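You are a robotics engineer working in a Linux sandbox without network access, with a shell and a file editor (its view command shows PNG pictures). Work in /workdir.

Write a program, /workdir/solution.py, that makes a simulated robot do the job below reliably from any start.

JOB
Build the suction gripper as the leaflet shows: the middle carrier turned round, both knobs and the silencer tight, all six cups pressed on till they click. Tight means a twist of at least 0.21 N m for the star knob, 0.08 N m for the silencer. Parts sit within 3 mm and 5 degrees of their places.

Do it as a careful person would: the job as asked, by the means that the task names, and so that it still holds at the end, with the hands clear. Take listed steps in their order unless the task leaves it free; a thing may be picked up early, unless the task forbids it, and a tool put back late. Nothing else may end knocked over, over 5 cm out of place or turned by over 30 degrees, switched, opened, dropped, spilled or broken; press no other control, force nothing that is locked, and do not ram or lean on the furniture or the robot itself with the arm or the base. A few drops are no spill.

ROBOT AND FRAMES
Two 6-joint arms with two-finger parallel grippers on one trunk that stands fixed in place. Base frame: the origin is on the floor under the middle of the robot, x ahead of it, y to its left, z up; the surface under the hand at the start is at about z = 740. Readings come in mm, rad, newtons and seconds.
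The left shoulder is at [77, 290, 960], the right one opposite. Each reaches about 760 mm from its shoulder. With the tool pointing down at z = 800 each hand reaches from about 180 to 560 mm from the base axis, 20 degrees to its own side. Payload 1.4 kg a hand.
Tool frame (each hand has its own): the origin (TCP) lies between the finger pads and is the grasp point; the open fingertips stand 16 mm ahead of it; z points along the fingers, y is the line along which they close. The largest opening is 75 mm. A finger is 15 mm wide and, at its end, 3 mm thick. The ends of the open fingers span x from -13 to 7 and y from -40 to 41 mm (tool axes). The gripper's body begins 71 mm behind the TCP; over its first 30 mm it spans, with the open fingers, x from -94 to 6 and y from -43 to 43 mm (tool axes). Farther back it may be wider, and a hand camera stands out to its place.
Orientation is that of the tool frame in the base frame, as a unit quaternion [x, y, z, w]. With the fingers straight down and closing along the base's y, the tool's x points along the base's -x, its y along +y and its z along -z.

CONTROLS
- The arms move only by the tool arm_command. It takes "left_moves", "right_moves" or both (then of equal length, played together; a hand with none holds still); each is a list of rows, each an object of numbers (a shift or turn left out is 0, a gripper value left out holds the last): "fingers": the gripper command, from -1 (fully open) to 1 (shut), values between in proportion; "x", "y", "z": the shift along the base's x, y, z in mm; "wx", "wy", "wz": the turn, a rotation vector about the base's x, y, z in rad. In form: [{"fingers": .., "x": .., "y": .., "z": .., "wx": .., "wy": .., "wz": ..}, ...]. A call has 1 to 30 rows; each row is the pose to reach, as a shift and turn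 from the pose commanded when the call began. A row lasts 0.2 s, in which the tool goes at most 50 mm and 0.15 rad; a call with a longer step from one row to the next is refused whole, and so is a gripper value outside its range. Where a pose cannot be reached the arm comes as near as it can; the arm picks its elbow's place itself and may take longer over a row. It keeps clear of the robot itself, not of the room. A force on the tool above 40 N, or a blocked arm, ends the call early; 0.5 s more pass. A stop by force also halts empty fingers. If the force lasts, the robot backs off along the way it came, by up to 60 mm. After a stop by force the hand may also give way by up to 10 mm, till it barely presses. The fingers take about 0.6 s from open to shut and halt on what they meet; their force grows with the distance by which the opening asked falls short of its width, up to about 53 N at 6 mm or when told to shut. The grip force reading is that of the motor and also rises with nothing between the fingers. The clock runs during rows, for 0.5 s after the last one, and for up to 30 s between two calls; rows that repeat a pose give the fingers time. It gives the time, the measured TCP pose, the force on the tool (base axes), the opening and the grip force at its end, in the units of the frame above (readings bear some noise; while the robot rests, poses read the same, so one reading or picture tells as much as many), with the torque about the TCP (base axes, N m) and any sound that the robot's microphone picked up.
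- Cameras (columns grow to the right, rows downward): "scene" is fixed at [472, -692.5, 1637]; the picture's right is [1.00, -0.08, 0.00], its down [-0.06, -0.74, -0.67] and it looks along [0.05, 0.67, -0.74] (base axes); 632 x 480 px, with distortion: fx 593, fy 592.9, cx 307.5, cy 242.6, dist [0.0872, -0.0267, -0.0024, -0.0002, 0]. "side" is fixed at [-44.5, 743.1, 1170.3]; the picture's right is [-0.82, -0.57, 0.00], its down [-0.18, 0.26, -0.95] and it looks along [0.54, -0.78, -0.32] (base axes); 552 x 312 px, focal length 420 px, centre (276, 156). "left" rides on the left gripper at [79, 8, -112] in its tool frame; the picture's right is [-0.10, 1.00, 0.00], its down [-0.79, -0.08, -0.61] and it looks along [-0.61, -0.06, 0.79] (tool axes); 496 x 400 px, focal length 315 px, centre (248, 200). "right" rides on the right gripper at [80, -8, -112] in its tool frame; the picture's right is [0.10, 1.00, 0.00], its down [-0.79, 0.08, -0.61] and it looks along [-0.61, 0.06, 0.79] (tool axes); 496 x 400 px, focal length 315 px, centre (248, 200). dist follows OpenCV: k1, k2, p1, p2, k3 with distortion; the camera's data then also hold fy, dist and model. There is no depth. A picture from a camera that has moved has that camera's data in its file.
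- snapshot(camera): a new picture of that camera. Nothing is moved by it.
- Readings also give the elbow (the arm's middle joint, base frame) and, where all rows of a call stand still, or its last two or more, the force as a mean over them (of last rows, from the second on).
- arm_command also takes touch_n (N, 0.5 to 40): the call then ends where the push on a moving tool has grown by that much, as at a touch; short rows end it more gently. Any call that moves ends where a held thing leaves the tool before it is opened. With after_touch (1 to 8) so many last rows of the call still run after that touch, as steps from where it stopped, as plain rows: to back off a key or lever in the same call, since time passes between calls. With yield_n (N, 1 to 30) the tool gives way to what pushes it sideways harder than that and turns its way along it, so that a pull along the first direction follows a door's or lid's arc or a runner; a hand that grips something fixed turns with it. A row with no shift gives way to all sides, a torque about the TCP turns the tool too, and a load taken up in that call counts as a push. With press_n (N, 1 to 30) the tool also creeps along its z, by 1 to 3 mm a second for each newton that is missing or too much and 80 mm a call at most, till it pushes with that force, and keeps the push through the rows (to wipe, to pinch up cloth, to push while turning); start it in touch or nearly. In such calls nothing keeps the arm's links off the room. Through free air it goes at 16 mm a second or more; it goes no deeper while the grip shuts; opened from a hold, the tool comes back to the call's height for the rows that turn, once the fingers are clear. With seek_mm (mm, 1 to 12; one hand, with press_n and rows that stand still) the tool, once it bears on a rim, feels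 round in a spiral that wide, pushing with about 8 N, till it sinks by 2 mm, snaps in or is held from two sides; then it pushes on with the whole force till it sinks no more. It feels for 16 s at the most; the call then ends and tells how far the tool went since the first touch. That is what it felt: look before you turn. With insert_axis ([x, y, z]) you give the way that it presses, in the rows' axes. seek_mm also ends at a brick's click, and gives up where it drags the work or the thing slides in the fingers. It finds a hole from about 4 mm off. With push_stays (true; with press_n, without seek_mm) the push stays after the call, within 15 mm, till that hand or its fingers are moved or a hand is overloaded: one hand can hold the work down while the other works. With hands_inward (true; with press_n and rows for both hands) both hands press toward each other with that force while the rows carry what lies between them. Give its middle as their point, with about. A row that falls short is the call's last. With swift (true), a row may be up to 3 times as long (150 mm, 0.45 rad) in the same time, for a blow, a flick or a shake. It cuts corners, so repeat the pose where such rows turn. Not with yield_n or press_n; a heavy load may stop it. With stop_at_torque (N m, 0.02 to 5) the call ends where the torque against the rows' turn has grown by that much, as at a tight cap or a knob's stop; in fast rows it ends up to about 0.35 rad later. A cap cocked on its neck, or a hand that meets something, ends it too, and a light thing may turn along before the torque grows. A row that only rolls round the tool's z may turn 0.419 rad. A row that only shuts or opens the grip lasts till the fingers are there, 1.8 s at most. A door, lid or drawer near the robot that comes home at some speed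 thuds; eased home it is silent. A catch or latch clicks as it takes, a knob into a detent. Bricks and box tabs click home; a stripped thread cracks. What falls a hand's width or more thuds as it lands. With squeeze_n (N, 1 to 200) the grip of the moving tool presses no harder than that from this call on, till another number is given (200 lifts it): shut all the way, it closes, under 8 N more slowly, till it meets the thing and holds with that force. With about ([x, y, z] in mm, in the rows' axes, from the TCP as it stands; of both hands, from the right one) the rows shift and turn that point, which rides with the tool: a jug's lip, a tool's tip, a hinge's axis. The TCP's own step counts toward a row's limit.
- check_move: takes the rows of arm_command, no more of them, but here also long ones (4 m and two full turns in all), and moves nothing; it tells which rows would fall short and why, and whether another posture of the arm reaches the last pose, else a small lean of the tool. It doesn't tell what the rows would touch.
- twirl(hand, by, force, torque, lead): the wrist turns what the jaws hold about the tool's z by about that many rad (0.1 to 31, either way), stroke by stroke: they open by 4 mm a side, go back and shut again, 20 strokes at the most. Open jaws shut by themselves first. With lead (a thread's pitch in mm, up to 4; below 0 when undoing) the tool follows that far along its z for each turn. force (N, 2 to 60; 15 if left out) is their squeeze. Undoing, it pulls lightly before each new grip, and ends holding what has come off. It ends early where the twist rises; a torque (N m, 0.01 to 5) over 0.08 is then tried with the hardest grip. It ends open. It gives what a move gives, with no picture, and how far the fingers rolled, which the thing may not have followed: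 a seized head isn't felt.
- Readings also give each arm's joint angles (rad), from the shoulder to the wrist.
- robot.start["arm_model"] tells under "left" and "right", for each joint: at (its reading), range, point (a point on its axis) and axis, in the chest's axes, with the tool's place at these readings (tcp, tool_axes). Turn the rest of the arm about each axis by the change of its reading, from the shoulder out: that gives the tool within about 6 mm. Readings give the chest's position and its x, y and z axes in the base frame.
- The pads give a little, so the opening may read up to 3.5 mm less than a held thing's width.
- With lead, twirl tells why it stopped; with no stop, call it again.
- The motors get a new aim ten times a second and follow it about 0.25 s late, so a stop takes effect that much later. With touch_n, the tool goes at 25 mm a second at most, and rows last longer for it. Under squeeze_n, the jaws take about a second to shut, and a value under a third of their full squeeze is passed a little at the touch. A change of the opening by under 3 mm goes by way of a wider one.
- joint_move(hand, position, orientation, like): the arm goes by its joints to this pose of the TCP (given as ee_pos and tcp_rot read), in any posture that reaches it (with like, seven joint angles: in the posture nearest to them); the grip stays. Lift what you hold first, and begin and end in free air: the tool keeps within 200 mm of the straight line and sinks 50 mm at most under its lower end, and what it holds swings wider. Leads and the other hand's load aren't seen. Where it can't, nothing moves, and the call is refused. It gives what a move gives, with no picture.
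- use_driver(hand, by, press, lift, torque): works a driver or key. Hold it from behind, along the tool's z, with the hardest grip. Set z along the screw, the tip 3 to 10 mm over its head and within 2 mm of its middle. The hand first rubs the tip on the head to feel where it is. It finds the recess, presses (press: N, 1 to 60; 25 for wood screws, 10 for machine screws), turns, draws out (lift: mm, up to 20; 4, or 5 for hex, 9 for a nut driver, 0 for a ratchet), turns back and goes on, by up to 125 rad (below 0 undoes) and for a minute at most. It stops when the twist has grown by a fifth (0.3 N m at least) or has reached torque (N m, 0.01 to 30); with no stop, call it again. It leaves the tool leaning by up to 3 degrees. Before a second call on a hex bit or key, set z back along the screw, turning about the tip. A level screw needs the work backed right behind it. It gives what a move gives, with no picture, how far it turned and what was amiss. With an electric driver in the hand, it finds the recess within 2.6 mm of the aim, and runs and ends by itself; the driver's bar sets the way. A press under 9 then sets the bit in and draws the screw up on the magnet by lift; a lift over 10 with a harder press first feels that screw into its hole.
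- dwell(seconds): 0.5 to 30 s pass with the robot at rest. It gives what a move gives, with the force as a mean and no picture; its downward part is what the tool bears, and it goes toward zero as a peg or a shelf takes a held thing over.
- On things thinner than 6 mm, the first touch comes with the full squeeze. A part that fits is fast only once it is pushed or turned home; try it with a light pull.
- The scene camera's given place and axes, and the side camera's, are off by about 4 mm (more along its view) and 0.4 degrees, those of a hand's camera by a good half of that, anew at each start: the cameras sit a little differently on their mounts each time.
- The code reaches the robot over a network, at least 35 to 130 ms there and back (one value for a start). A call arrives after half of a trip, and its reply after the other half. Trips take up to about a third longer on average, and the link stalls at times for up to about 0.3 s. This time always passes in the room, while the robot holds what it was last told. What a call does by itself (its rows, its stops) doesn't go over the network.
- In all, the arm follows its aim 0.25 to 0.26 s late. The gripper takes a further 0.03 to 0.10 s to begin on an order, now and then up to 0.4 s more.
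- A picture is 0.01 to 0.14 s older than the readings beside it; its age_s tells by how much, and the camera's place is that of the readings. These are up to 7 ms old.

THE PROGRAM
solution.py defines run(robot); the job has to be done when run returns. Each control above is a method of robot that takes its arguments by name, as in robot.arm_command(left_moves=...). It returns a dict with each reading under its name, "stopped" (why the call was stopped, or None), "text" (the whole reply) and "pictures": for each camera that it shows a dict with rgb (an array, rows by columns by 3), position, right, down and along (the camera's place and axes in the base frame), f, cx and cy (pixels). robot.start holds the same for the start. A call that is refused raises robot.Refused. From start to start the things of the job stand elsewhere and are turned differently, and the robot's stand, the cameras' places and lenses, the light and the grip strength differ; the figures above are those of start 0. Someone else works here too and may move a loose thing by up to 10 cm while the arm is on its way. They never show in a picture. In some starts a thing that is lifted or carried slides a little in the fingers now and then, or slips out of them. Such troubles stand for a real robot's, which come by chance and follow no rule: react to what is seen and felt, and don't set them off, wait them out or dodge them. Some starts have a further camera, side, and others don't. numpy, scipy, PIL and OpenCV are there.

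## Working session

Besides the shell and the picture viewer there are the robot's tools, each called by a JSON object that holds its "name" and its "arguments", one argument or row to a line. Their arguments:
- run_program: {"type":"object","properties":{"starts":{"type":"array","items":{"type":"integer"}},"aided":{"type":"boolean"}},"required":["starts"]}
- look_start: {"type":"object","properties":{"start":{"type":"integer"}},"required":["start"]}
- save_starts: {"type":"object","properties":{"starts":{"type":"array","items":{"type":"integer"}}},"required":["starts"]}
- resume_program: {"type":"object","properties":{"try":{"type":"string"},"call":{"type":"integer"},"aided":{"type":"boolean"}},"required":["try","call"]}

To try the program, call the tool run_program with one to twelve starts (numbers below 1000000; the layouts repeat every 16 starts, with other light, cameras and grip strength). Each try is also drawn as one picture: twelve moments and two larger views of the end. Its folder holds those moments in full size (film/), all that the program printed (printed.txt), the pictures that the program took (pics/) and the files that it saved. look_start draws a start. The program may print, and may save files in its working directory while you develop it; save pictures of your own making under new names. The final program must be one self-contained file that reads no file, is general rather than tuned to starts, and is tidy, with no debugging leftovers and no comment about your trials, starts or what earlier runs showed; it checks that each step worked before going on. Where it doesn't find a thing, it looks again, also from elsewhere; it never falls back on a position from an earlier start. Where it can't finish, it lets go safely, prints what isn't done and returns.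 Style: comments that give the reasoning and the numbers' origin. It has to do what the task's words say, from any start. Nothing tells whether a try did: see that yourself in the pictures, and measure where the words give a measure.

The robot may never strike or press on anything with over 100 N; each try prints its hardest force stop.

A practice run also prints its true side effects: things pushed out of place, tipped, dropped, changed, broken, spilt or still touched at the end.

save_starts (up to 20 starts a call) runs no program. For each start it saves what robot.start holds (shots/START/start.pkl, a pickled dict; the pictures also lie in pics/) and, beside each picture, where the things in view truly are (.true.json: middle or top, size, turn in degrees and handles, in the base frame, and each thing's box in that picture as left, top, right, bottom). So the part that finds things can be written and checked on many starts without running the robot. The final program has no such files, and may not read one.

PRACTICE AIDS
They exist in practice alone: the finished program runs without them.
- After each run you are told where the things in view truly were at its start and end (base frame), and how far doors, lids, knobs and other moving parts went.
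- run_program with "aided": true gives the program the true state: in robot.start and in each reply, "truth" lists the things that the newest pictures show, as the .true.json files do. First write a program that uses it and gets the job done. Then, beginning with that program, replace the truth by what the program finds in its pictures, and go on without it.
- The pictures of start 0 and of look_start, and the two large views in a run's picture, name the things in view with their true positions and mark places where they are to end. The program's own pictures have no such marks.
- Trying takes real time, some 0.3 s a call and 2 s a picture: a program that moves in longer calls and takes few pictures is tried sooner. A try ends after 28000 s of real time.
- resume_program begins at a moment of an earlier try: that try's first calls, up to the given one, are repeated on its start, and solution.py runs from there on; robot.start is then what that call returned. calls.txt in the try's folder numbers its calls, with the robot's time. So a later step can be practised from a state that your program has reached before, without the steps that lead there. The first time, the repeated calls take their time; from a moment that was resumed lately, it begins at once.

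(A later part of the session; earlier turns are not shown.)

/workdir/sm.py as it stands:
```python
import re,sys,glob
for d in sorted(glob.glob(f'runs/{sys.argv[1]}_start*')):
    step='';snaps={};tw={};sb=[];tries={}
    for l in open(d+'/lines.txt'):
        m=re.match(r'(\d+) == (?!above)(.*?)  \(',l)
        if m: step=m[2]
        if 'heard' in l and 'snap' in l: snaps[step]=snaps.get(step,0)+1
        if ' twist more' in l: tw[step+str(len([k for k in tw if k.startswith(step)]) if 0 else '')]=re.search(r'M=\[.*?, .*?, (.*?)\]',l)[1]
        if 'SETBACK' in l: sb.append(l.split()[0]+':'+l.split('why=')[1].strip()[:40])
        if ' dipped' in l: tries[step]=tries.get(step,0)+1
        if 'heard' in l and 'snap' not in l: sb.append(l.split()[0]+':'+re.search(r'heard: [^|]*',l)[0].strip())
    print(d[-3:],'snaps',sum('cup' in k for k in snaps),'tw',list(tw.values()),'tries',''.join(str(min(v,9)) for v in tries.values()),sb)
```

{"name": "run_program", "arguments": {
  "starts": [224,225,226,227,228,229,230,231,236,237,238,239],
  "aided": true
}}

```text
start 224: the program ran to its end; ended at 1850 s after 892 calls; force stops 0; side effects: none; picture: runs/029_start224/film.png
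truly, at the start (base frame, mm): cup carrier middle [486.0, 157.0, 766.0], turned 10.0 degrees; cup carrier middle [448.0, 229.0, 766.0], turned -22.0 degrees; cup carrier middle [408.0, 332.0, 766.0], turned 17.0 degrees; clamp bar middle [540.0, 316.0, 746.0], turned -83.0 degrees; large suction cup middle [442.0, -176.0, 762.0], turned -92.0 degrees; small suction cup middle [394.0, -174.0, 759.0], turned -92.0 degrees; large suction cup middle [440.0, -221.0, 762.0], turned -92.0 degrees; small suction cup middle [392.0, -219.0, 759.0], turned -92.0 degrees; large suction cup middle [439.0, -266.0, 762.0], turned -92.0 degrees; small suction cup middle [391.0, -264.0, 759.0], turned -92.0 degrees; star knob middle [539.0, -184.0, 751.0], turned -99.0 degrees; star knob middle [568.0, -117.0, 751.0], turned -106.0 degrees; silencer middle [671.0, -294.0, 762.0], turned -81.0 degrees; peg board middle [416.0, -220.0, 748.0], turned -92.0 degrees
truly, at the end (base frame, mm): cup carrier middle [500.0, 80.0, 825.0], turned 0.0 degrees; cup carrier middle [500.0, 30.0, 825.0], turned 180.0 degrees; cup carrier middle [500.0, -21.0, 825.0], turned 0.0 degrees; clamp bar middle [500.0, 30.0, 822.0], turned 90.0 degrees; large suction cup middle [461.0, -21.0, 838.0], turned -50.0 degrees; small suction cup middle [539.0, 80.0, 853.0], turned -59.0 degrees; large suction cup middle [539.0, 30.0, 838.0], turned -136.0 degrees; small suction cup middle [461.0, 30.0, 854.0], turned -58.0 degrees; large suction cup middle [461.0, 80.0, 838.0], turned -124.0 degrees; small suction cup middle [539.0, -21.0, 854.0], turned -60.0 degrees; star knob middle [500.0, -60.0, 839.0], turned -48.0 degrees; star knob middle [500.0, 120.0, 839.0], turned 42.0 degrees; silencer middle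 [597.0, 30.0, 823.0], turned 16.0 degrees; peg board middle [415.0, -217.0, 748.0], turned -93.0 degrees
The suction gripper is built.
calls 892 real 2558 s

start 225: the program ran to its end; ended at 1927 s after 944 calls; force stops 0; side effects: none; picture: runs/029_start225/film.png
truly, at the start (base frame, mm): cup carrier middle [465.0, 194.0, 766.0], turned -30.0 degrees; cup carrier middle [487.0, 280.0, 766.0], turned -8.0 degrees; cup carrier middle [416.0, 335.0, 766.0], turned -9.0 degrees; clamp bar middle [609.0, 301.0, 746.0], turned -76.0 degrees; large suction cup middle [497.0, -130.0, 762.0], turned -120.0 degrees; small suction cup middle [455.0, -106.0, 759.0], turned -120.0 degrees; large suction cup middle [475.0, -169.0, 762.0], turned -120.0 degrees; small suction cup middle [433.0, -145.0, 759.0], turned -120.0 degrees; large suction cup middle [452.0, -208.0, 762.0], turned -120.0 degrees; small suction cup middle [411.0, -184.0, 759.0], turned -120.0 degrees; star knob middle [581.0, -54.0, 751.0], turned -127.0 degrees; star knob middle [654.0, -146.0, 751.0], turned -41.0 degrees; silencer middle [613.0, -218.0, 762.0], turned -93.0 degrees; peg board middle [454.0, -157.0, 748.0], turned -120.0 degrees
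truly, at the end (base frame, mm): cup carrier middle [500.0, -21.0, 825.0], turned 0.0 degrees; cup carrier middle [500.0, 30.0, 825.0], turned 180.0 degrees; cup carrier middle [500.0, 80.0, 825.0], turned 0.0 degrees; clamp bar middle [499.0, 29.0, 822.0], turned -90.0 degrees; large suction cup middle [461.0, -21.0, 838.0], turned -13.0 degrees; small suction cup middle [539.0, -21.0, 854.0], turned -159.0 degrees; large suction cup middle [539.0, 30.0, 838.0], turned -148.0 degrees; small suction cup middle [539.0, 80.0, 854.0], turned -97.0 degrees; large suction cup middle [461.0, 80.0, 838.0], turned -122.0 degrees; small suction cup middle [461.0, 30.0, 854.0], turned -62.0 degrees; star knob middle [500.0, 120.0, 839.0], turned -1.0 degrees; star knob middle [500.0, -60.0, 839.0], turned -28.0 degrees; silencer middle [597.0, 30.0, 823.0], turned -70.0 degrees; peg board middle [455.0, -157.0, 748.0], turned -120.0 degrees
The suction gripper is built.
calls 944 real 2609 s

start 226: the program ran to its end; ended at 1920 s after 896 calls; force stops 0; side effects: none; picture: runs/029_start226/film.png
truly, at the start (base frame, mm): cup carrier middle [369.0, 161.0, 766.0], turned -4.0 degrees; cup carrier middle [377.0, 264.0, 766.0], turned 23.0 degrees; cup carrier middle [462.0, 339.0, 766.0], turned 9.0 degrees; clamp bar middle [568.0, 270.0, 746.0], turned -98.0 degrees; large suction cup middle [376.0, -93.0, 762.0], turned -56.0 degrees; small suction cup middle [336.0, -120.0, 759.0], turned -56.0 degrees; large suction cup middle [401.0, -130.0, 762.0], turned -56.0 degrees; small suction cup middle [361.0, -157.0, 759.0], turned -56.0 degrees; large suction cup middle [426.0, -167.0, 762.0], turned -56.0 degrees; small suction cup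 middle [387.0, -194.0, 759.0], turned -56.0 degrees; star knob middle [620.0, -96.0, 751.0], turned -121.0 degrees; star knob middle [696.0, -215.0, 751.0], turned -51.0 degrees; silencer middle [700.0, -292.0, 762.0], turned -113.0 degrees; peg board middle [381.0, -144.0, 748.0], turned -56.0 degrees
truly, at the end (base frame, mm): cup carrier middle [500.0, 30.0, 825.0], turned 180.0 degrees; cup carrier middle [500.0, 80.0, 825.0], turned 0.0 degrees; cup carrier middle [500.0, -20.0, 825.0], turned 0.0 degrees; clamp bar middle [499.0, 30.0, 822.0], turned 90.0 degrees; large suction cup middle [539.0, 30.0, 838.0], turned -89.0 degrees; small suction cup middle [461.0, 30.0, 854.0], turned -78.0 degrees; large suction cup middle [461.0, 80.0, 838.0], turned -7.0 degrees; small suction cup middle [539.0, 80.0, 854.0], turned 2.0 degrees; large suction cup middle [461.0, -20.0, 838.0], turned -6.0 degrees; small suction cup middle [539.0, -21.0, 854.0], turned -19.0 degrees; star knob middle [500.0, -60.0, 839.0], turned -101.0 degrees; star knob middle [500.0, 120.0, 839.0], turned -25.0 degrees; silencer middle [597.0, 30.0, 823.0], turned -158.0 degrees; peg board middle [383.0, -144.0, 748.0], turned -55.0 degrees
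The suction gripper is built.
calls 896 real 2616 s

start 227: the program ran to its end; ended at 1919 s after 922 calls; force stops 0; side effects: none; picture: runs/029_start227/film.png
truly, at the start (base frame, mm): cup carrier middle [488.0, 165.0, 766.0], turned -2.0 degrees; cup carrier middle [416.0, 227.0, 766.0], turned 24.0 degrees; cup carrier middle [418.0, 349.0, 766.0], turned -8.0 degrees; clamp bar middle [610.0, 219.0, 746.0], turned -93.0 degrees; large suction cup middle [416.0, -143.0, 762.0], turned -82.0 degrees; small suction cup middle [369.0, -149.0, 759.0], turned -82.0 degrees; large suction cup middle [423.0, -187.0, 762.0], turned -82.0 degrees; small suction cup middle [375.0, -194.0, 759.0], turned -82.0 degrees; large suction cup middle [429.0, -232.0, 762.0], turned -82.0 degrees; small suction cup middle [381.0, -238.0, 759.0], turned -82.0 degrees; star knob middle [505.0, -141.0, 751.0], turned -98.0 degrees; star knob middle [573.0, -243.0, 751.0], turned -106.0 degrees; silencer middle [470.0, -334.0, 762.0], turned -83.0 degrees; peg board middle [399.0, -191.0, 748.0], turned -82.0 degrees
truly, at the end (base frame, mm): cup carrier middle [500.0, 80.0, 825.0], turned 0.0 degrees; cup carrier middle [500.0, -21.0, 825.0], turned 0.0 degrees; cup carrier middle [500.0, 30.0, 825.0], turned 180.0 degrees; clamp bar middle [499.0, 30.0, 822.0], turned -90.0 degrees; large suction cup middle [461.0, 81.0, 838.0], turned -35.0 degrees; small suction cup middle [539.0, 80.0, 853.0], turned -26.0 degrees; large suction cup middle [461.0, -21.0, 838.0], turned -44.0 degrees; small suction cup middle [539.0, -21.0, 854.0], turned -52.0 degrees; large suction cup middle [539.0, 30.0, 838.0], turned -109.0 degrees; small suction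 cup middle [461.0, 30.0, 854.0], turned -45.0 degrees; star knob middle [500.0, -60.0, 839.0], turned -155.0 degrees; star knob middle [500.0, 120.0, 839.0], turned 33.0 degrees; silencer middle [597.0, 30.0, 823.0], turned 53.0 degrees; peg board middle [401.0, -190.0, 748.0], turned -82.0 degrees
The suction gripper is built.
calls 922 real 2628 s

start 228: the program ran to its end; ended at 1997 s after 933 calls; force stops 0; side effects: none; picture: runs/029_start228/film.png
truly, at the start (base frame, mm): cup carrier middle [442.0, 168.0, 766.0], turned 25.0 degrees; cup carrier middle [392.0, 249.0, 766.0], turned 24.0 degrees; cup carrier middle [457.0, 374.0, 766.0], turned 18.0 degrees; clamp bar middle [573.0, 310.0, 746.0], turned -67.0 degrees; large suction cup middle [396.0, -155.0, 762.0], turned -53.0 degrees; small suction cup middle [358.0, -184.0, 759.0], turned -53.0 degrees; large suction cup middle [423.0, -192.0, 762.0], turned -53.0 degrees; small suction cup middle [384.0, -220.0, 759.0], turned -53.0 degrees; large suction cup middle [450.0, -228.0, 762.0], turned -53.0 degrees; small suction cup middle [411.0, -256.0, 759.0], turned -53.0 degrees; star knob middle [600.0, -73.0, 751.0], turned -69.0 degrees; star knob middle [673.0, -217.0, 751.0], turned -80.0 degrees; silencer middle [617.0, -196.0, 762.0], turned -58.0 degrees; peg board middle [404.0, -206.0, 748.0], turned -53.0 degrees
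truly, at the end (base frame, mm): cup carrier middle [500.0, 80.0, 825.0], turned 0.0 degrees; cup carrier middle [500.0, 30.0, 825.0], turned 180.0 degrees; cup carrier middle [500.0, -21.0, 825.0], turned 0.0 degrees; clamp bar middle [500.0, 30.0, 822.0], turned -90.0 degrees; large suction cup middle [461.0, 80.0, 838.0], turned -26.0 degrees; small suction cup middle [539.0, 80.0, 854.0], turned -11.0 degrees; large suction cup middle [539.0, 30.0, 838.0], turned -29.0 degrees; small suction cup middle [539.0, -21.0, 854.0], turned -22.0 degrees; large suction cup middle [461.0, -21.0, 838.0], turned -16.0 degrees; small suction cup middle [461.0, 30.0, 854.0], turned -54.0 degrees; star knob middle [500.0, 120.0, 839.0], turned -43.0 degrees; star knob middle [500.0, -60.0, 839.0], turned -60.0 degrees; silencer middle [597.0, 30.0, 823.0], turned -33.0 degrees; peg board middle [406.0, -205.0, 748.0], turned -53.0 degrees
The suction gripper is built.
calls 933 real 2765 s

start 229: the program ran to its end; ended at 1970 s after 945 calls; force stops 0; side effects: none; picture: runs/029_start229/film.png
truly, at the start (base frame, mm): cup carrier middle [508.0, 205.0, 766.0], turned 7.0 degrees; cup carrier middle [482.0, 289.0, 766.0], turned 2.0 degrees; cup carrier middle [462.0, 362.0, 766.0], turned -24.0 degrees; clamp bar middle [633.0, 197.0, 746.0], turned -91.0 degrees; large suction cup middle [518.0, -112.0, 762.0], turned -112.0 degrees; small suction cup middle [474.0, -94.0, 759.0], turned -112.0 degrees; large suction cup middle [501.0, -154.0, 762.0], turned -112.0 degrees; small suction cup middle [457.0, -136.0, 759.0], turned -112.0 degrees; large suction cup middle [484.0, -196.0, 762.0], turned -112.0 degrees; small suction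 cup middle [440.0, -177.0, 759.0], turned -112.0 degrees; star knob middle [606.0, -86.0, 751.0], turned -92.0 degrees; star knob middle [610.0, -155.0, 751.0], turned -77.0 degrees; silencer middle [471.0, -297.0, 762.0], turned -81.0 degrees; peg board middle [479.0, -145.0, 748.0], turned -112.0 degrees
truly, at the end (base frame, mm): cup carrier middle [500.0, 80.0, 825.0], turned 0.0 degrees; cup carrier middle [500.0, -21.0, 825.0], turned 0.0 degrees; cup carrier middle [500.0, 30.0, 825.0], turned -180.0 degrees; clamp bar middle [499.0, 30.0, 822.0], turned -90.0 degrees; large suction cup middle [461.0, -21.0, 838.0], turned -179.0 degrees; small suction cup middle [539.0, -21.0, 854.0], turned -154.0 degrees; large suction cup middle [461.0, 80.0, 838.0], turned -158.0 degrees; small suction cup middle [539.0, 81.0, 853.0], turned -123.0 degrees; large suction cup middle [539.0, 30.0, 838.0], turned -90.0 degrees; small suction cup middle [461.0, 30.0, 854.0], turned -59.0 degrees; star knob middle [500.0, 120.0, 839.0], turned -164.0 degrees; star knob middle [500.0, -60.0, 839.0], turned -46.0 degrees; silencer middle [597.0, 30.0, 823.0], turned -38.0 degrees
Setback: no clamp bar is within reach.
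The suction gripper is built.
calls 945 real 2697 s

start 230: the program ran to its end; ended at 1840 s after 856 calls; force stops 0; side effects: none; picture: runs/029_start230/film.png
truly, at the start (base frame, mm): cup carrier middle [429.0, 187.0, 766.0], turned 35.0 degrees; cup carrier middle [413.0, 264.0, 766.0], turned -6.0 degrees; cup carrier middle [514.0, 383.0, 766.0], turned 7.0 degrees; clamp bar middle [586.0, 222.0, 746.0], turned -88.0 degrees; large suction cup middle [454.0, -93.0, 762.0], turned -95.0 degrees; small suction cup middle [407.0, -89.0, 759.0], turned -95.0 degrees; large suction cup middle [450.0, -138.0, 762.0], turned -95.0 degrees; small suction cup middle [402.0, -134.0, 759.0], turned -95.0 degrees; large suction cup middle [446.0, -183.0, 762.0], turned -95.0 degrees; small suction cup middle [398.0, -179.0, 759.0], turned -95.0 degrees; star knob middle [612.0, -65.0, 751.0], turned -104.0 degrees; star knob middle [532.0, -179.0, 751.0], turned -56.0 degrees; silencer middle [553.0, -311.0, 762.0], turned -74.0 degrees; peg board middle [426.0, -136.0, 748.0], turned -95.0 degrees
truly, at the end (base frame, mm): cup carrier middle [500.0, 80.0, 825.0], turned 0.0 degrees; cup carrier middle [500.0, -21.0, 825.0], turned 0.0 degrees; cup carrier middle [500.0, 30.0, 825.0], turned -180.0 degrees; clamp bar middle [499.0, 30.0, 822.0], turned -90.0 degrees; large suction cup middle [461.0, -21.0, 838.0], turned -123.0 degrees; small suction cup middle [539.0, 80.0, 853.0], turned -116.0 degrees; large suction cup middle [539.0, 30.0, 838.0], turned -139.0 degrees; small suction cup middle [539.0, -21.0, 854.0], turned -50.0 degrees; large suction cup middle [461.0, 80.0, 838.0], turned -133.0 degrees; small suction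 cup middle [461.0, 30.0, 854.0], turned -55.0 degrees; star knob middle [500.0, 120.0, 839.0], turned 39.0 degrees; star knob middle [500.0, -60.0, 839.0], turned -49.0 degrees; silencer middle [597.0, 30.0, 823.0], turned -41.0 degrees; peg board middle [424.0, -138.0, 748.0], turned -95.0 degrees
The suction gripper is built.
calls 856 real 2598 s

start 231: the program ran to its end; ended at 1774 s after 810 calls; force stops 0; side effects: none; picture: runs/029_start231/film.png
truly, at the start (base frame, mm): cup carrier middle [432.0, 151.0, 766.0], turned -16.0 degrees; cup carrier middle [364.0, 233.0, 766.0], turned -16.0 degrees; cup carrier middle [521.0, 292.0, 766.0], turned 21.0 degrees; clamp bar middle [614.0, 232.0, 746.0], turned -87.0 degrees; large suction cup middle [388.0, -67.0, 762.0], turned -62.0 degrees; small suction cup middle [346.0, -89.0, 759.0], turned -62.0 degrees; large suction cup middle [409.0, -107.0, 762.0], turned -62.0 degrees; small suction cup middle [367.0, -129.0, 759.0], turned -62.0 degrees; large suction cup middle [430.0, -147.0, 762.0], turned -62.0 degrees; small suction cup middle [387.0, -169.0, 759.0], turned -62.0 degrees; star knob middle [689.0, -150.0, 751.0], turned -91.0 degrees; star knob middle [635.0, -153.0, 751.0], turned -104.0 degrees; silencer middle [615.0, -323.0, 762.0], turned -60.0 degrees; peg board middle [388.0, -118.0, 748.0], turned -62.0 degrees
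truly, at the end (base frame, mm): cup carrier middle [500.0, 80.0, 825.0], turned 0.0 degrees; cup carrier middle [500.0, -21.0, 825.0], turned 0.0 degrees; cup carrier middle [500.0, 30.0, 825.0], turned -180.0 degrees; clamp bar middle [500.0, 30.0, 822.0], turned -90.0 degrees; large suction cup middle [539.0, 30.0, 838.0], turned -106.0 degrees; small suction cup middle [539.0, 80.0, 854.0], turned -93.0 degrees; large suction cup middle [461.0, 80.0, 838.0], turned -20.0 degrees; small suction cup middle [461.0, 30.0, 854.0], turned -6.0 degrees; large suction cup middle [461.0, -20.0, 838.0], turned -25.0 degrees; small suction cup middle [539.0, -21.0, 854.0], turned -9.0 degrees; star knob middle [500.0, 120.0, 839.0], turned -148.0 degrees; star knob middle [500.0, -60.0, 839.0], turned -81.0 degrees; silencer middle [597.0, 30.0, 823.0], turned -62.0 degrees; peg board middle [385.0, -116.0, 748.0], turned -63.0 degrees
The suction gripper is built.
calls 810 real 2453 s

start 236: the program ran to its end; ended at 1879 s after 873 calls; force stops 0; side effects: none; picture: runs/029_start236/film.png
truly, at the start (base frame, mm): cup carrier middle [372.0, 85.0, 766.0], turned 15.0 degrees; cup carrier middle [515.0, 249.0, 766.0], turned -31.0 degrees; cup carrier middle [409.0, 351.0, 766.0], turned 21.0 degrees; clamp bar middle [619.0, 300.0, 746.0], turned -90.0 degrees; large suction cup middle [473.0, -133.0, 762.0], turned -82.0 degrees; small suction cup middle [426.0, -140.0, 759.0], turned -82.0 degrees; large suction cup middle [480.0, -178.0, 762.0], turned -82.0 degrees; small suction cup middle [433.0, -185.0, 759.0], turned -82.0 degrees; large suction cup middle [487.0, -222.0, 762.0], turned -82.0 degrees; small suction cup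 middle [439.0, -229.0, 759.0], turned -82.0 degrees; star knob middle [548.0, -168.0, 751.0], turned -80.0 degrees; star knob middle [632.0, -82.0, 751.0], turned -104.0 degrees; silencer middle [640.0, -255.0, 762.0], turned -75.0 degrees; peg board middle [456.0, -181.0, 748.0], turned -82.0 degrees
truly, at the end (base frame, mm): cup carrier middle [500.0, 30.0, 825.0], turned 180.0 degrees; cup carrier middle [500.0, -21.0, 825.0], turned 0.0 degrees; cup carrier middle [500.0, 80.0, 825.0], turned 0.0 degrees; clamp bar middle [500.0, 30.0, 822.0], turned 90.0 degrees; large suction cup middle [461.0, -21.0, 838.0], turned -29.0 degrees; small suction cup middle [539.0, 80.0, 854.0], turned -43.0 degrees; large suction cup middle [539.0, 30.0, 838.0], turned -133.0 degrees; small suction cup middle [461.0, 30.0, 854.0], turned -44.0 degrees; large suction cup middle [461.0, 80.0, 838.0], turned -132.0 degrees; small suction cup middle [539.0, -21.0, 854.0], turned -51.0 degrees; star knob middle [500.0, -60.0, 839.0], turned -60.0 degrees; star knob middle [500.0, 120.0, 839.0], turned -71.0 degrees; silencer middle [597.0, 30.0, 823.0], turned -69.0 degrees; peg board middle [456.0, -181.0, 748.0], turned -82.0 degrees
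Setback: the star knob is held badly.
The suction gripper is built.
calls 873 real 2581 s

start 237: the program ran to its end; ended at 2045 s after 989 calls; force stops 0; side effects: none; picture: runs/029_start237/film.png
truly, at the start (base frame, mm): cup carrier middle [468.0, 225.0, 766.0], turned -10.0 degrees; cup carrier middle [440.0, 285.0, 766.0], turned -13.0 degrees; cup carrier middle [424.0, 369.0, 766.0], turned 11.0 degrees; clamp bar middle [606.0, 174.0, 746.0], turned -57.0 degrees; large suction cup middle [441.0, -114.0, 762.0], turned -53.0 degrees; small suction cup middle [402.0, -142.0, 759.0], turned -53.0 degrees; large suction cup middle [468.0, -150.0, 762.0], turned -53.0 degrees; small suction cup middle [429.0, -179.0, 759.0], turned -53.0 degrees; large suction cup middle [495.0, -186.0, 762.0], turned -53.0 degrees; small suction cup middle [456.0, -215.0, 759.0], turned -53.0 degrees; star knob middle [610.0, -39.0, 751.0], turned -121.0 degrees; star knob middle [630.0, -183.0, 751.0], turned -58.0 degrees; silencer middle [603.0, -276.0, 762.0], turned -90.0 degrees; peg board middle [448.0, -164.0, 748.0], turned -53.0 degrees
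truly, at the end (base frame, mm): cup carrier middle [500.0, 80.0, 825.0], turned 0.0 degrees; cup carrier middle [500.0, 30.0, 825.0], turned 180.0 degrees; cup carrier middle [500.0, -21.0, 825.0], turned 0.0 degrees; clamp bar middle [500.0, 30.0, 822.0], turned -90.0 degrees; large suction cup middle [539.0, 30.0, 838.0], turned -48.0 degrees; small suction cup middle [539.0, 80.0, 854.0], turned -8.0 degrees; large suction cup middle [461.0, 80.0, 838.0], turned 7.0 degrees; small suction cup middle [539.0, -21.0, 854.0], turned -10.0 degrees; large suction cup middle [461.0, -21.0, 838.0], turned -5.0 degrees; small suction cup middle [461.0, 30.0, 854.0], turned -47.0 degrees; star knob middle [500.0, 120.0, 839.0], turned 79.0 degrees; star knob middle [500.0, -60.0, 839.0], turned -21.0 degrees; silencer middle [597.0, 30.0, 823.0], turned -32.0 degrees; peg board middle [447.0, -163.0, 748.0], turned -53.0 degrees
Setback: the star knob is not where it was.
The suction gripper is built.
calls 989 real 2687 s

start 238: the program ran to its end; ended at 1791 s after 862 calls; force stops 0; side effects: none; picture: runs/029_start238/film.png
truly, at the start (base frame, mm): cup carrier middle [447.0, 166.0, 766.0], turned 38.0 degrees; cup carrier middle [510.0, 275.0, 766.0], turned 28.0 degrees; cup carrier middle [442.0, 375.0, 766.0], turned 24.0 degrees; clamp bar middle [603.0, 265.0, 746.0], turned -90.0 degrees; large suction cup middle [421.0, -133.0, 762.0], turned -113.0 degrees; small suction cup middle [377.0, -115.0, 759.0], turned -113.0 degrees; large suction cup middle [404.0, -175.0, 762.0], turned -113.0 degrees; small suction cup middle [360.0, -156.0, 759.0], turned -113.0 degrees; large suction cup middle [387.0, -216.0, 762.0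], turned -113.0 degrees; small suction cup middle [343.0, -198.0, 759.0], turned -113.0 degrees; star knob middle [568.0, -137.0, 751.0], turned -86.0 degrees; star knob middle [639.0, -184.0, 751.0], turned -75.0 degrees; silencer middle [646.0, -285.0, 762.0], turned -72.0 degrees; peg board middle [382.0, -165.0, 748.0], turned -113.0 degrees
truly, at the end (base frame, mm): cup carrier middle [500.0, 80.0, 825.0], turned 0.0 degrees; cup carrier middle [500.0, -21.0, 825.0], turned 0.0 degrees; cup carrier middle [500.0, 30.0, 825.0], turned -180.0 degrees; clamp bar middle [500.0, 30.0, 822.0], turned -90.0 degrees; large suction cup middle [539.0, 30.0, 838.0], turned -170.0 degrees; small suction cup middle [539.0, 80.0, 854.0], turned -43.0 degrees; large suction cup middle [461.0, -21.0, 838.0], turned -57.0 degrees; small suction cup middle [461.0, 30.0, 854.0], turned -61.0 degrees; large suction cup middle [461.0, 80.0, 838.0], turned -128.0 degrees; small suction cup middle [539.0, -21.0, 854.0], turned -113.0 degrees; star knob middle [500.0, -60.0, 839.0], turned -120.0 degrees; star knob middle [500.0, 120.0, 839.0], turned -143.0 degrees; silencer middle [597.0, 30.0, 823.0], turned -39.0 degrees; peg board middle [381.0, -164.0, 748.0], turned -112.0 degrees
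The suction gripper is built.
calls 862 real 2494 s

start 239: the program ran to its end; ended at 1972 s after 893 calls; force stops 0; side effects: none; picture: runs/029_start239/film.png
truly, at the start (base frame, mm): cup carrier middle [508.0, 160.0, 766.0], turned -2.0 degrees; cup carrier middle [415.0, 237.0, 766.0], turned -41.0 degrees; cup carrier middle [414.0, 331.0, 766.0], turned -14.0 degrees; clamp bar middle [533.0, 305.0, 746.0], turned -108.0 degrees; large suction cup middle [442.0, -131.0, 762.0], turned -121.0 degrees; small suction cup middle [401.0, -106.0, 759.0], turned -121.0 degrees; large suction cup middle [418.0, -170.0, 762.0], turned -121.0 degrees; small suction cup middle [377.0, -144.0, 759.0], turned -121.0 degrees; large suction cup middle [395.0, -208.0, 762.0], turned -121.0 degrees; small suction cup middle [354.0, -183.0, 759.0], turned -121.0 degrees; star knob middle [544.0, -101.0, 751.0], turned -70.0 degrees; star knob middle [581.0, -236.0, 751.0], turned -99.0 degrees; silencer middle [482.0, -320.0, 762.0], turned -88.0 degrees; peg board middle [398.0, -157.0, 748.0], turned -121.0 degrees
truly, at the end (base frame, mm): cup carrier middle [500.0, 80.0, 825.0], turned 0.0 degrees; cup carrier middle [500.0, -21.0, 825.0], turned 0.0 degrees; cup carrier middle [500.0, 30.0, 825.0], turned -179.0 degrees; clamp bar middle [500.0, 30.0, 822.0], turned 90.0 degrees; large suction cup middle [461.0, -21.0, 838.0], turned -136.0 degrees; small suction cup middle [539.0, 81.0, 854.0], turned -58.0 degrees; large suction cup middle [539.0, 30.0, 838.0], turned -149.0 degrees; small suction cup middle [461.0, 29.0, 854.0], turned -102.0 degrees; large suction cup middle [461.0, 80.0, 838.0], turned -129.0 degrees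; small suction cup middle [539.0, -21.0, 854.0], turned -122.0 degrees; star knob middle [500.0, 120.0, 839.0], turned -153.0 degrees; star knob middle [500.0, -60.0, 839.0], turned -121.0 degrees; silencer middle [597.0, 30.0, 823.0], turned 40.0 degrees; peg board middle [402.0, -157.0, 748.0], turned -120.0 degrees
The suction gripper is built.
calls 893 real 2653 s
```

```bash
cd /workdir; export OMP_NUM_THREADS=1; timeout 120 python3 sm.py 029 | cut -c1-220 | head -80; grep -h " way \|CRASH" runs/029_*/lines.txt | cut -c1-200 | head -20; wc -l src/*.py
```

```text
224 snaps 6 tw ['0.85', '0.45', '0.38'] tries 1111111121111 []
225 snaps 6 tw ['0.96', '0.96', '0.4'] tries 1211111121111 []
226 snaps 6 tw ['0.8', '0.96', '0.35'] tries 2111111111111 []
227 snaps 6 tw ['0.84', '0.48', '0.39'] tries 1111112111111 []
228 snaps 6 tw ['0.75', '0.68', '0.32'] tries 2111311111111 []
229 snaps 6 tw ['0.86', '0.5', '0.41'] tries 1211111111112 ['145:no clamp bar is within reach']
230 snaps 6 tw ['0.85', '0.47', '0.36'] tries 1111111121111 []
231 snaps 6 tw ['0.78', '0.96', '0.52'] tries 1111111111111 []
236 snaps 6 tw ['0.84', '0.98', '0.49'] tries 1111111111111 ['294:the star knob is held badly']
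237 snaps 6 tw ['0.65', '0.98', '0.38'] tries 1111111111111 ['292:the star knob is not where it was']
238 snaps 6 tw ['0.93', '0.8', '0.41'] tries 1111111111121 []
239 snaps 6 tw ['0.93', '0.69', '0.34'] tries 1111111111111 []
    43 src/a_kin.py
   102 src/m0_head.py
   191 src/m1_shapes.py
   209 src/m2_view.py
   113 src/m3_find.py
   274 src/m4_arm.py
   136 src/m5_bench.py
   230 src/m6_plan.py
   364 src/m7_work.py
   265 src/m8_job.py
    45 src/x_arm.py
    94 src/z_dev.py
  2066 total
```

```bash
cd /workdir; cat build.py; python3 build.py final; wc solution.py; python3 -m py_compile solution.py && echo ok; grep -n "note\|checkpoint\|traceback\|open(\|pickle\|truth\|dev\b" solution.py | head -20; python3 -m pyflakes solution.py 2>&1 | head
```

```text
"""build.py final | build.py dev [body.py [run checkpoint]]"""
import sys,os,pickle,base64
src=''.join(open('src/'+f).read() for f in sorted(os.listdir('src')) if f[0]=='m')
if sys.argv[1]=='final':
    src=''.join(l for l in src.splitlines(True) if not l.rstrip().endswith('#dev'))
else:
    src+=open('src/z_dev.py').read()
    if len(sys.argv)>2 and sys.argv[2]!='-': src+=open(sys.argv[2]).read()
    if len(sys.argv)>3:
        L=pickle.load(open(f'runs/{sys.argv[3]}/log.pkl','rb'))
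        c=[e for e in L if e['tag']=='checkpoint' and (e['name']==sys.argv[4] or str(e['call'])==sys.argv[4])][-1]
        st=pickle.loads(c['state']);r=[e['reply'] for e in L if e['call']<=c['call'] and 'left_ee_pos' in e.get('reply',{})][-1]
        st['reply']={k:v for k,v in r.items() if k not in('pictures','truth','arm_model')}
        src+='RESUME=pickle.loads(base64.b64decode(%r))\n'%base64.b64encode(pickle.dumps(st))
        print('resume',sys.argv[3],'call',c['call'])
compile(src,'solution.py','exec');open('solution.py','w').write(src)
 1852 13526 99614 solution.py
ok
867:    def open(self, opening):
1409:        """Tells whether a thing is there, and notes how it lies. From one side a lying cup can look like a standing one."""
1523:        arm.open(kind.opening)
1654:                arm.open(slot.kind.opening)
1768:            arm.open(kind.opening)
1805:                arm.open(min(75, arm.opening + 14))
python3.13: No module named pyflakes
```

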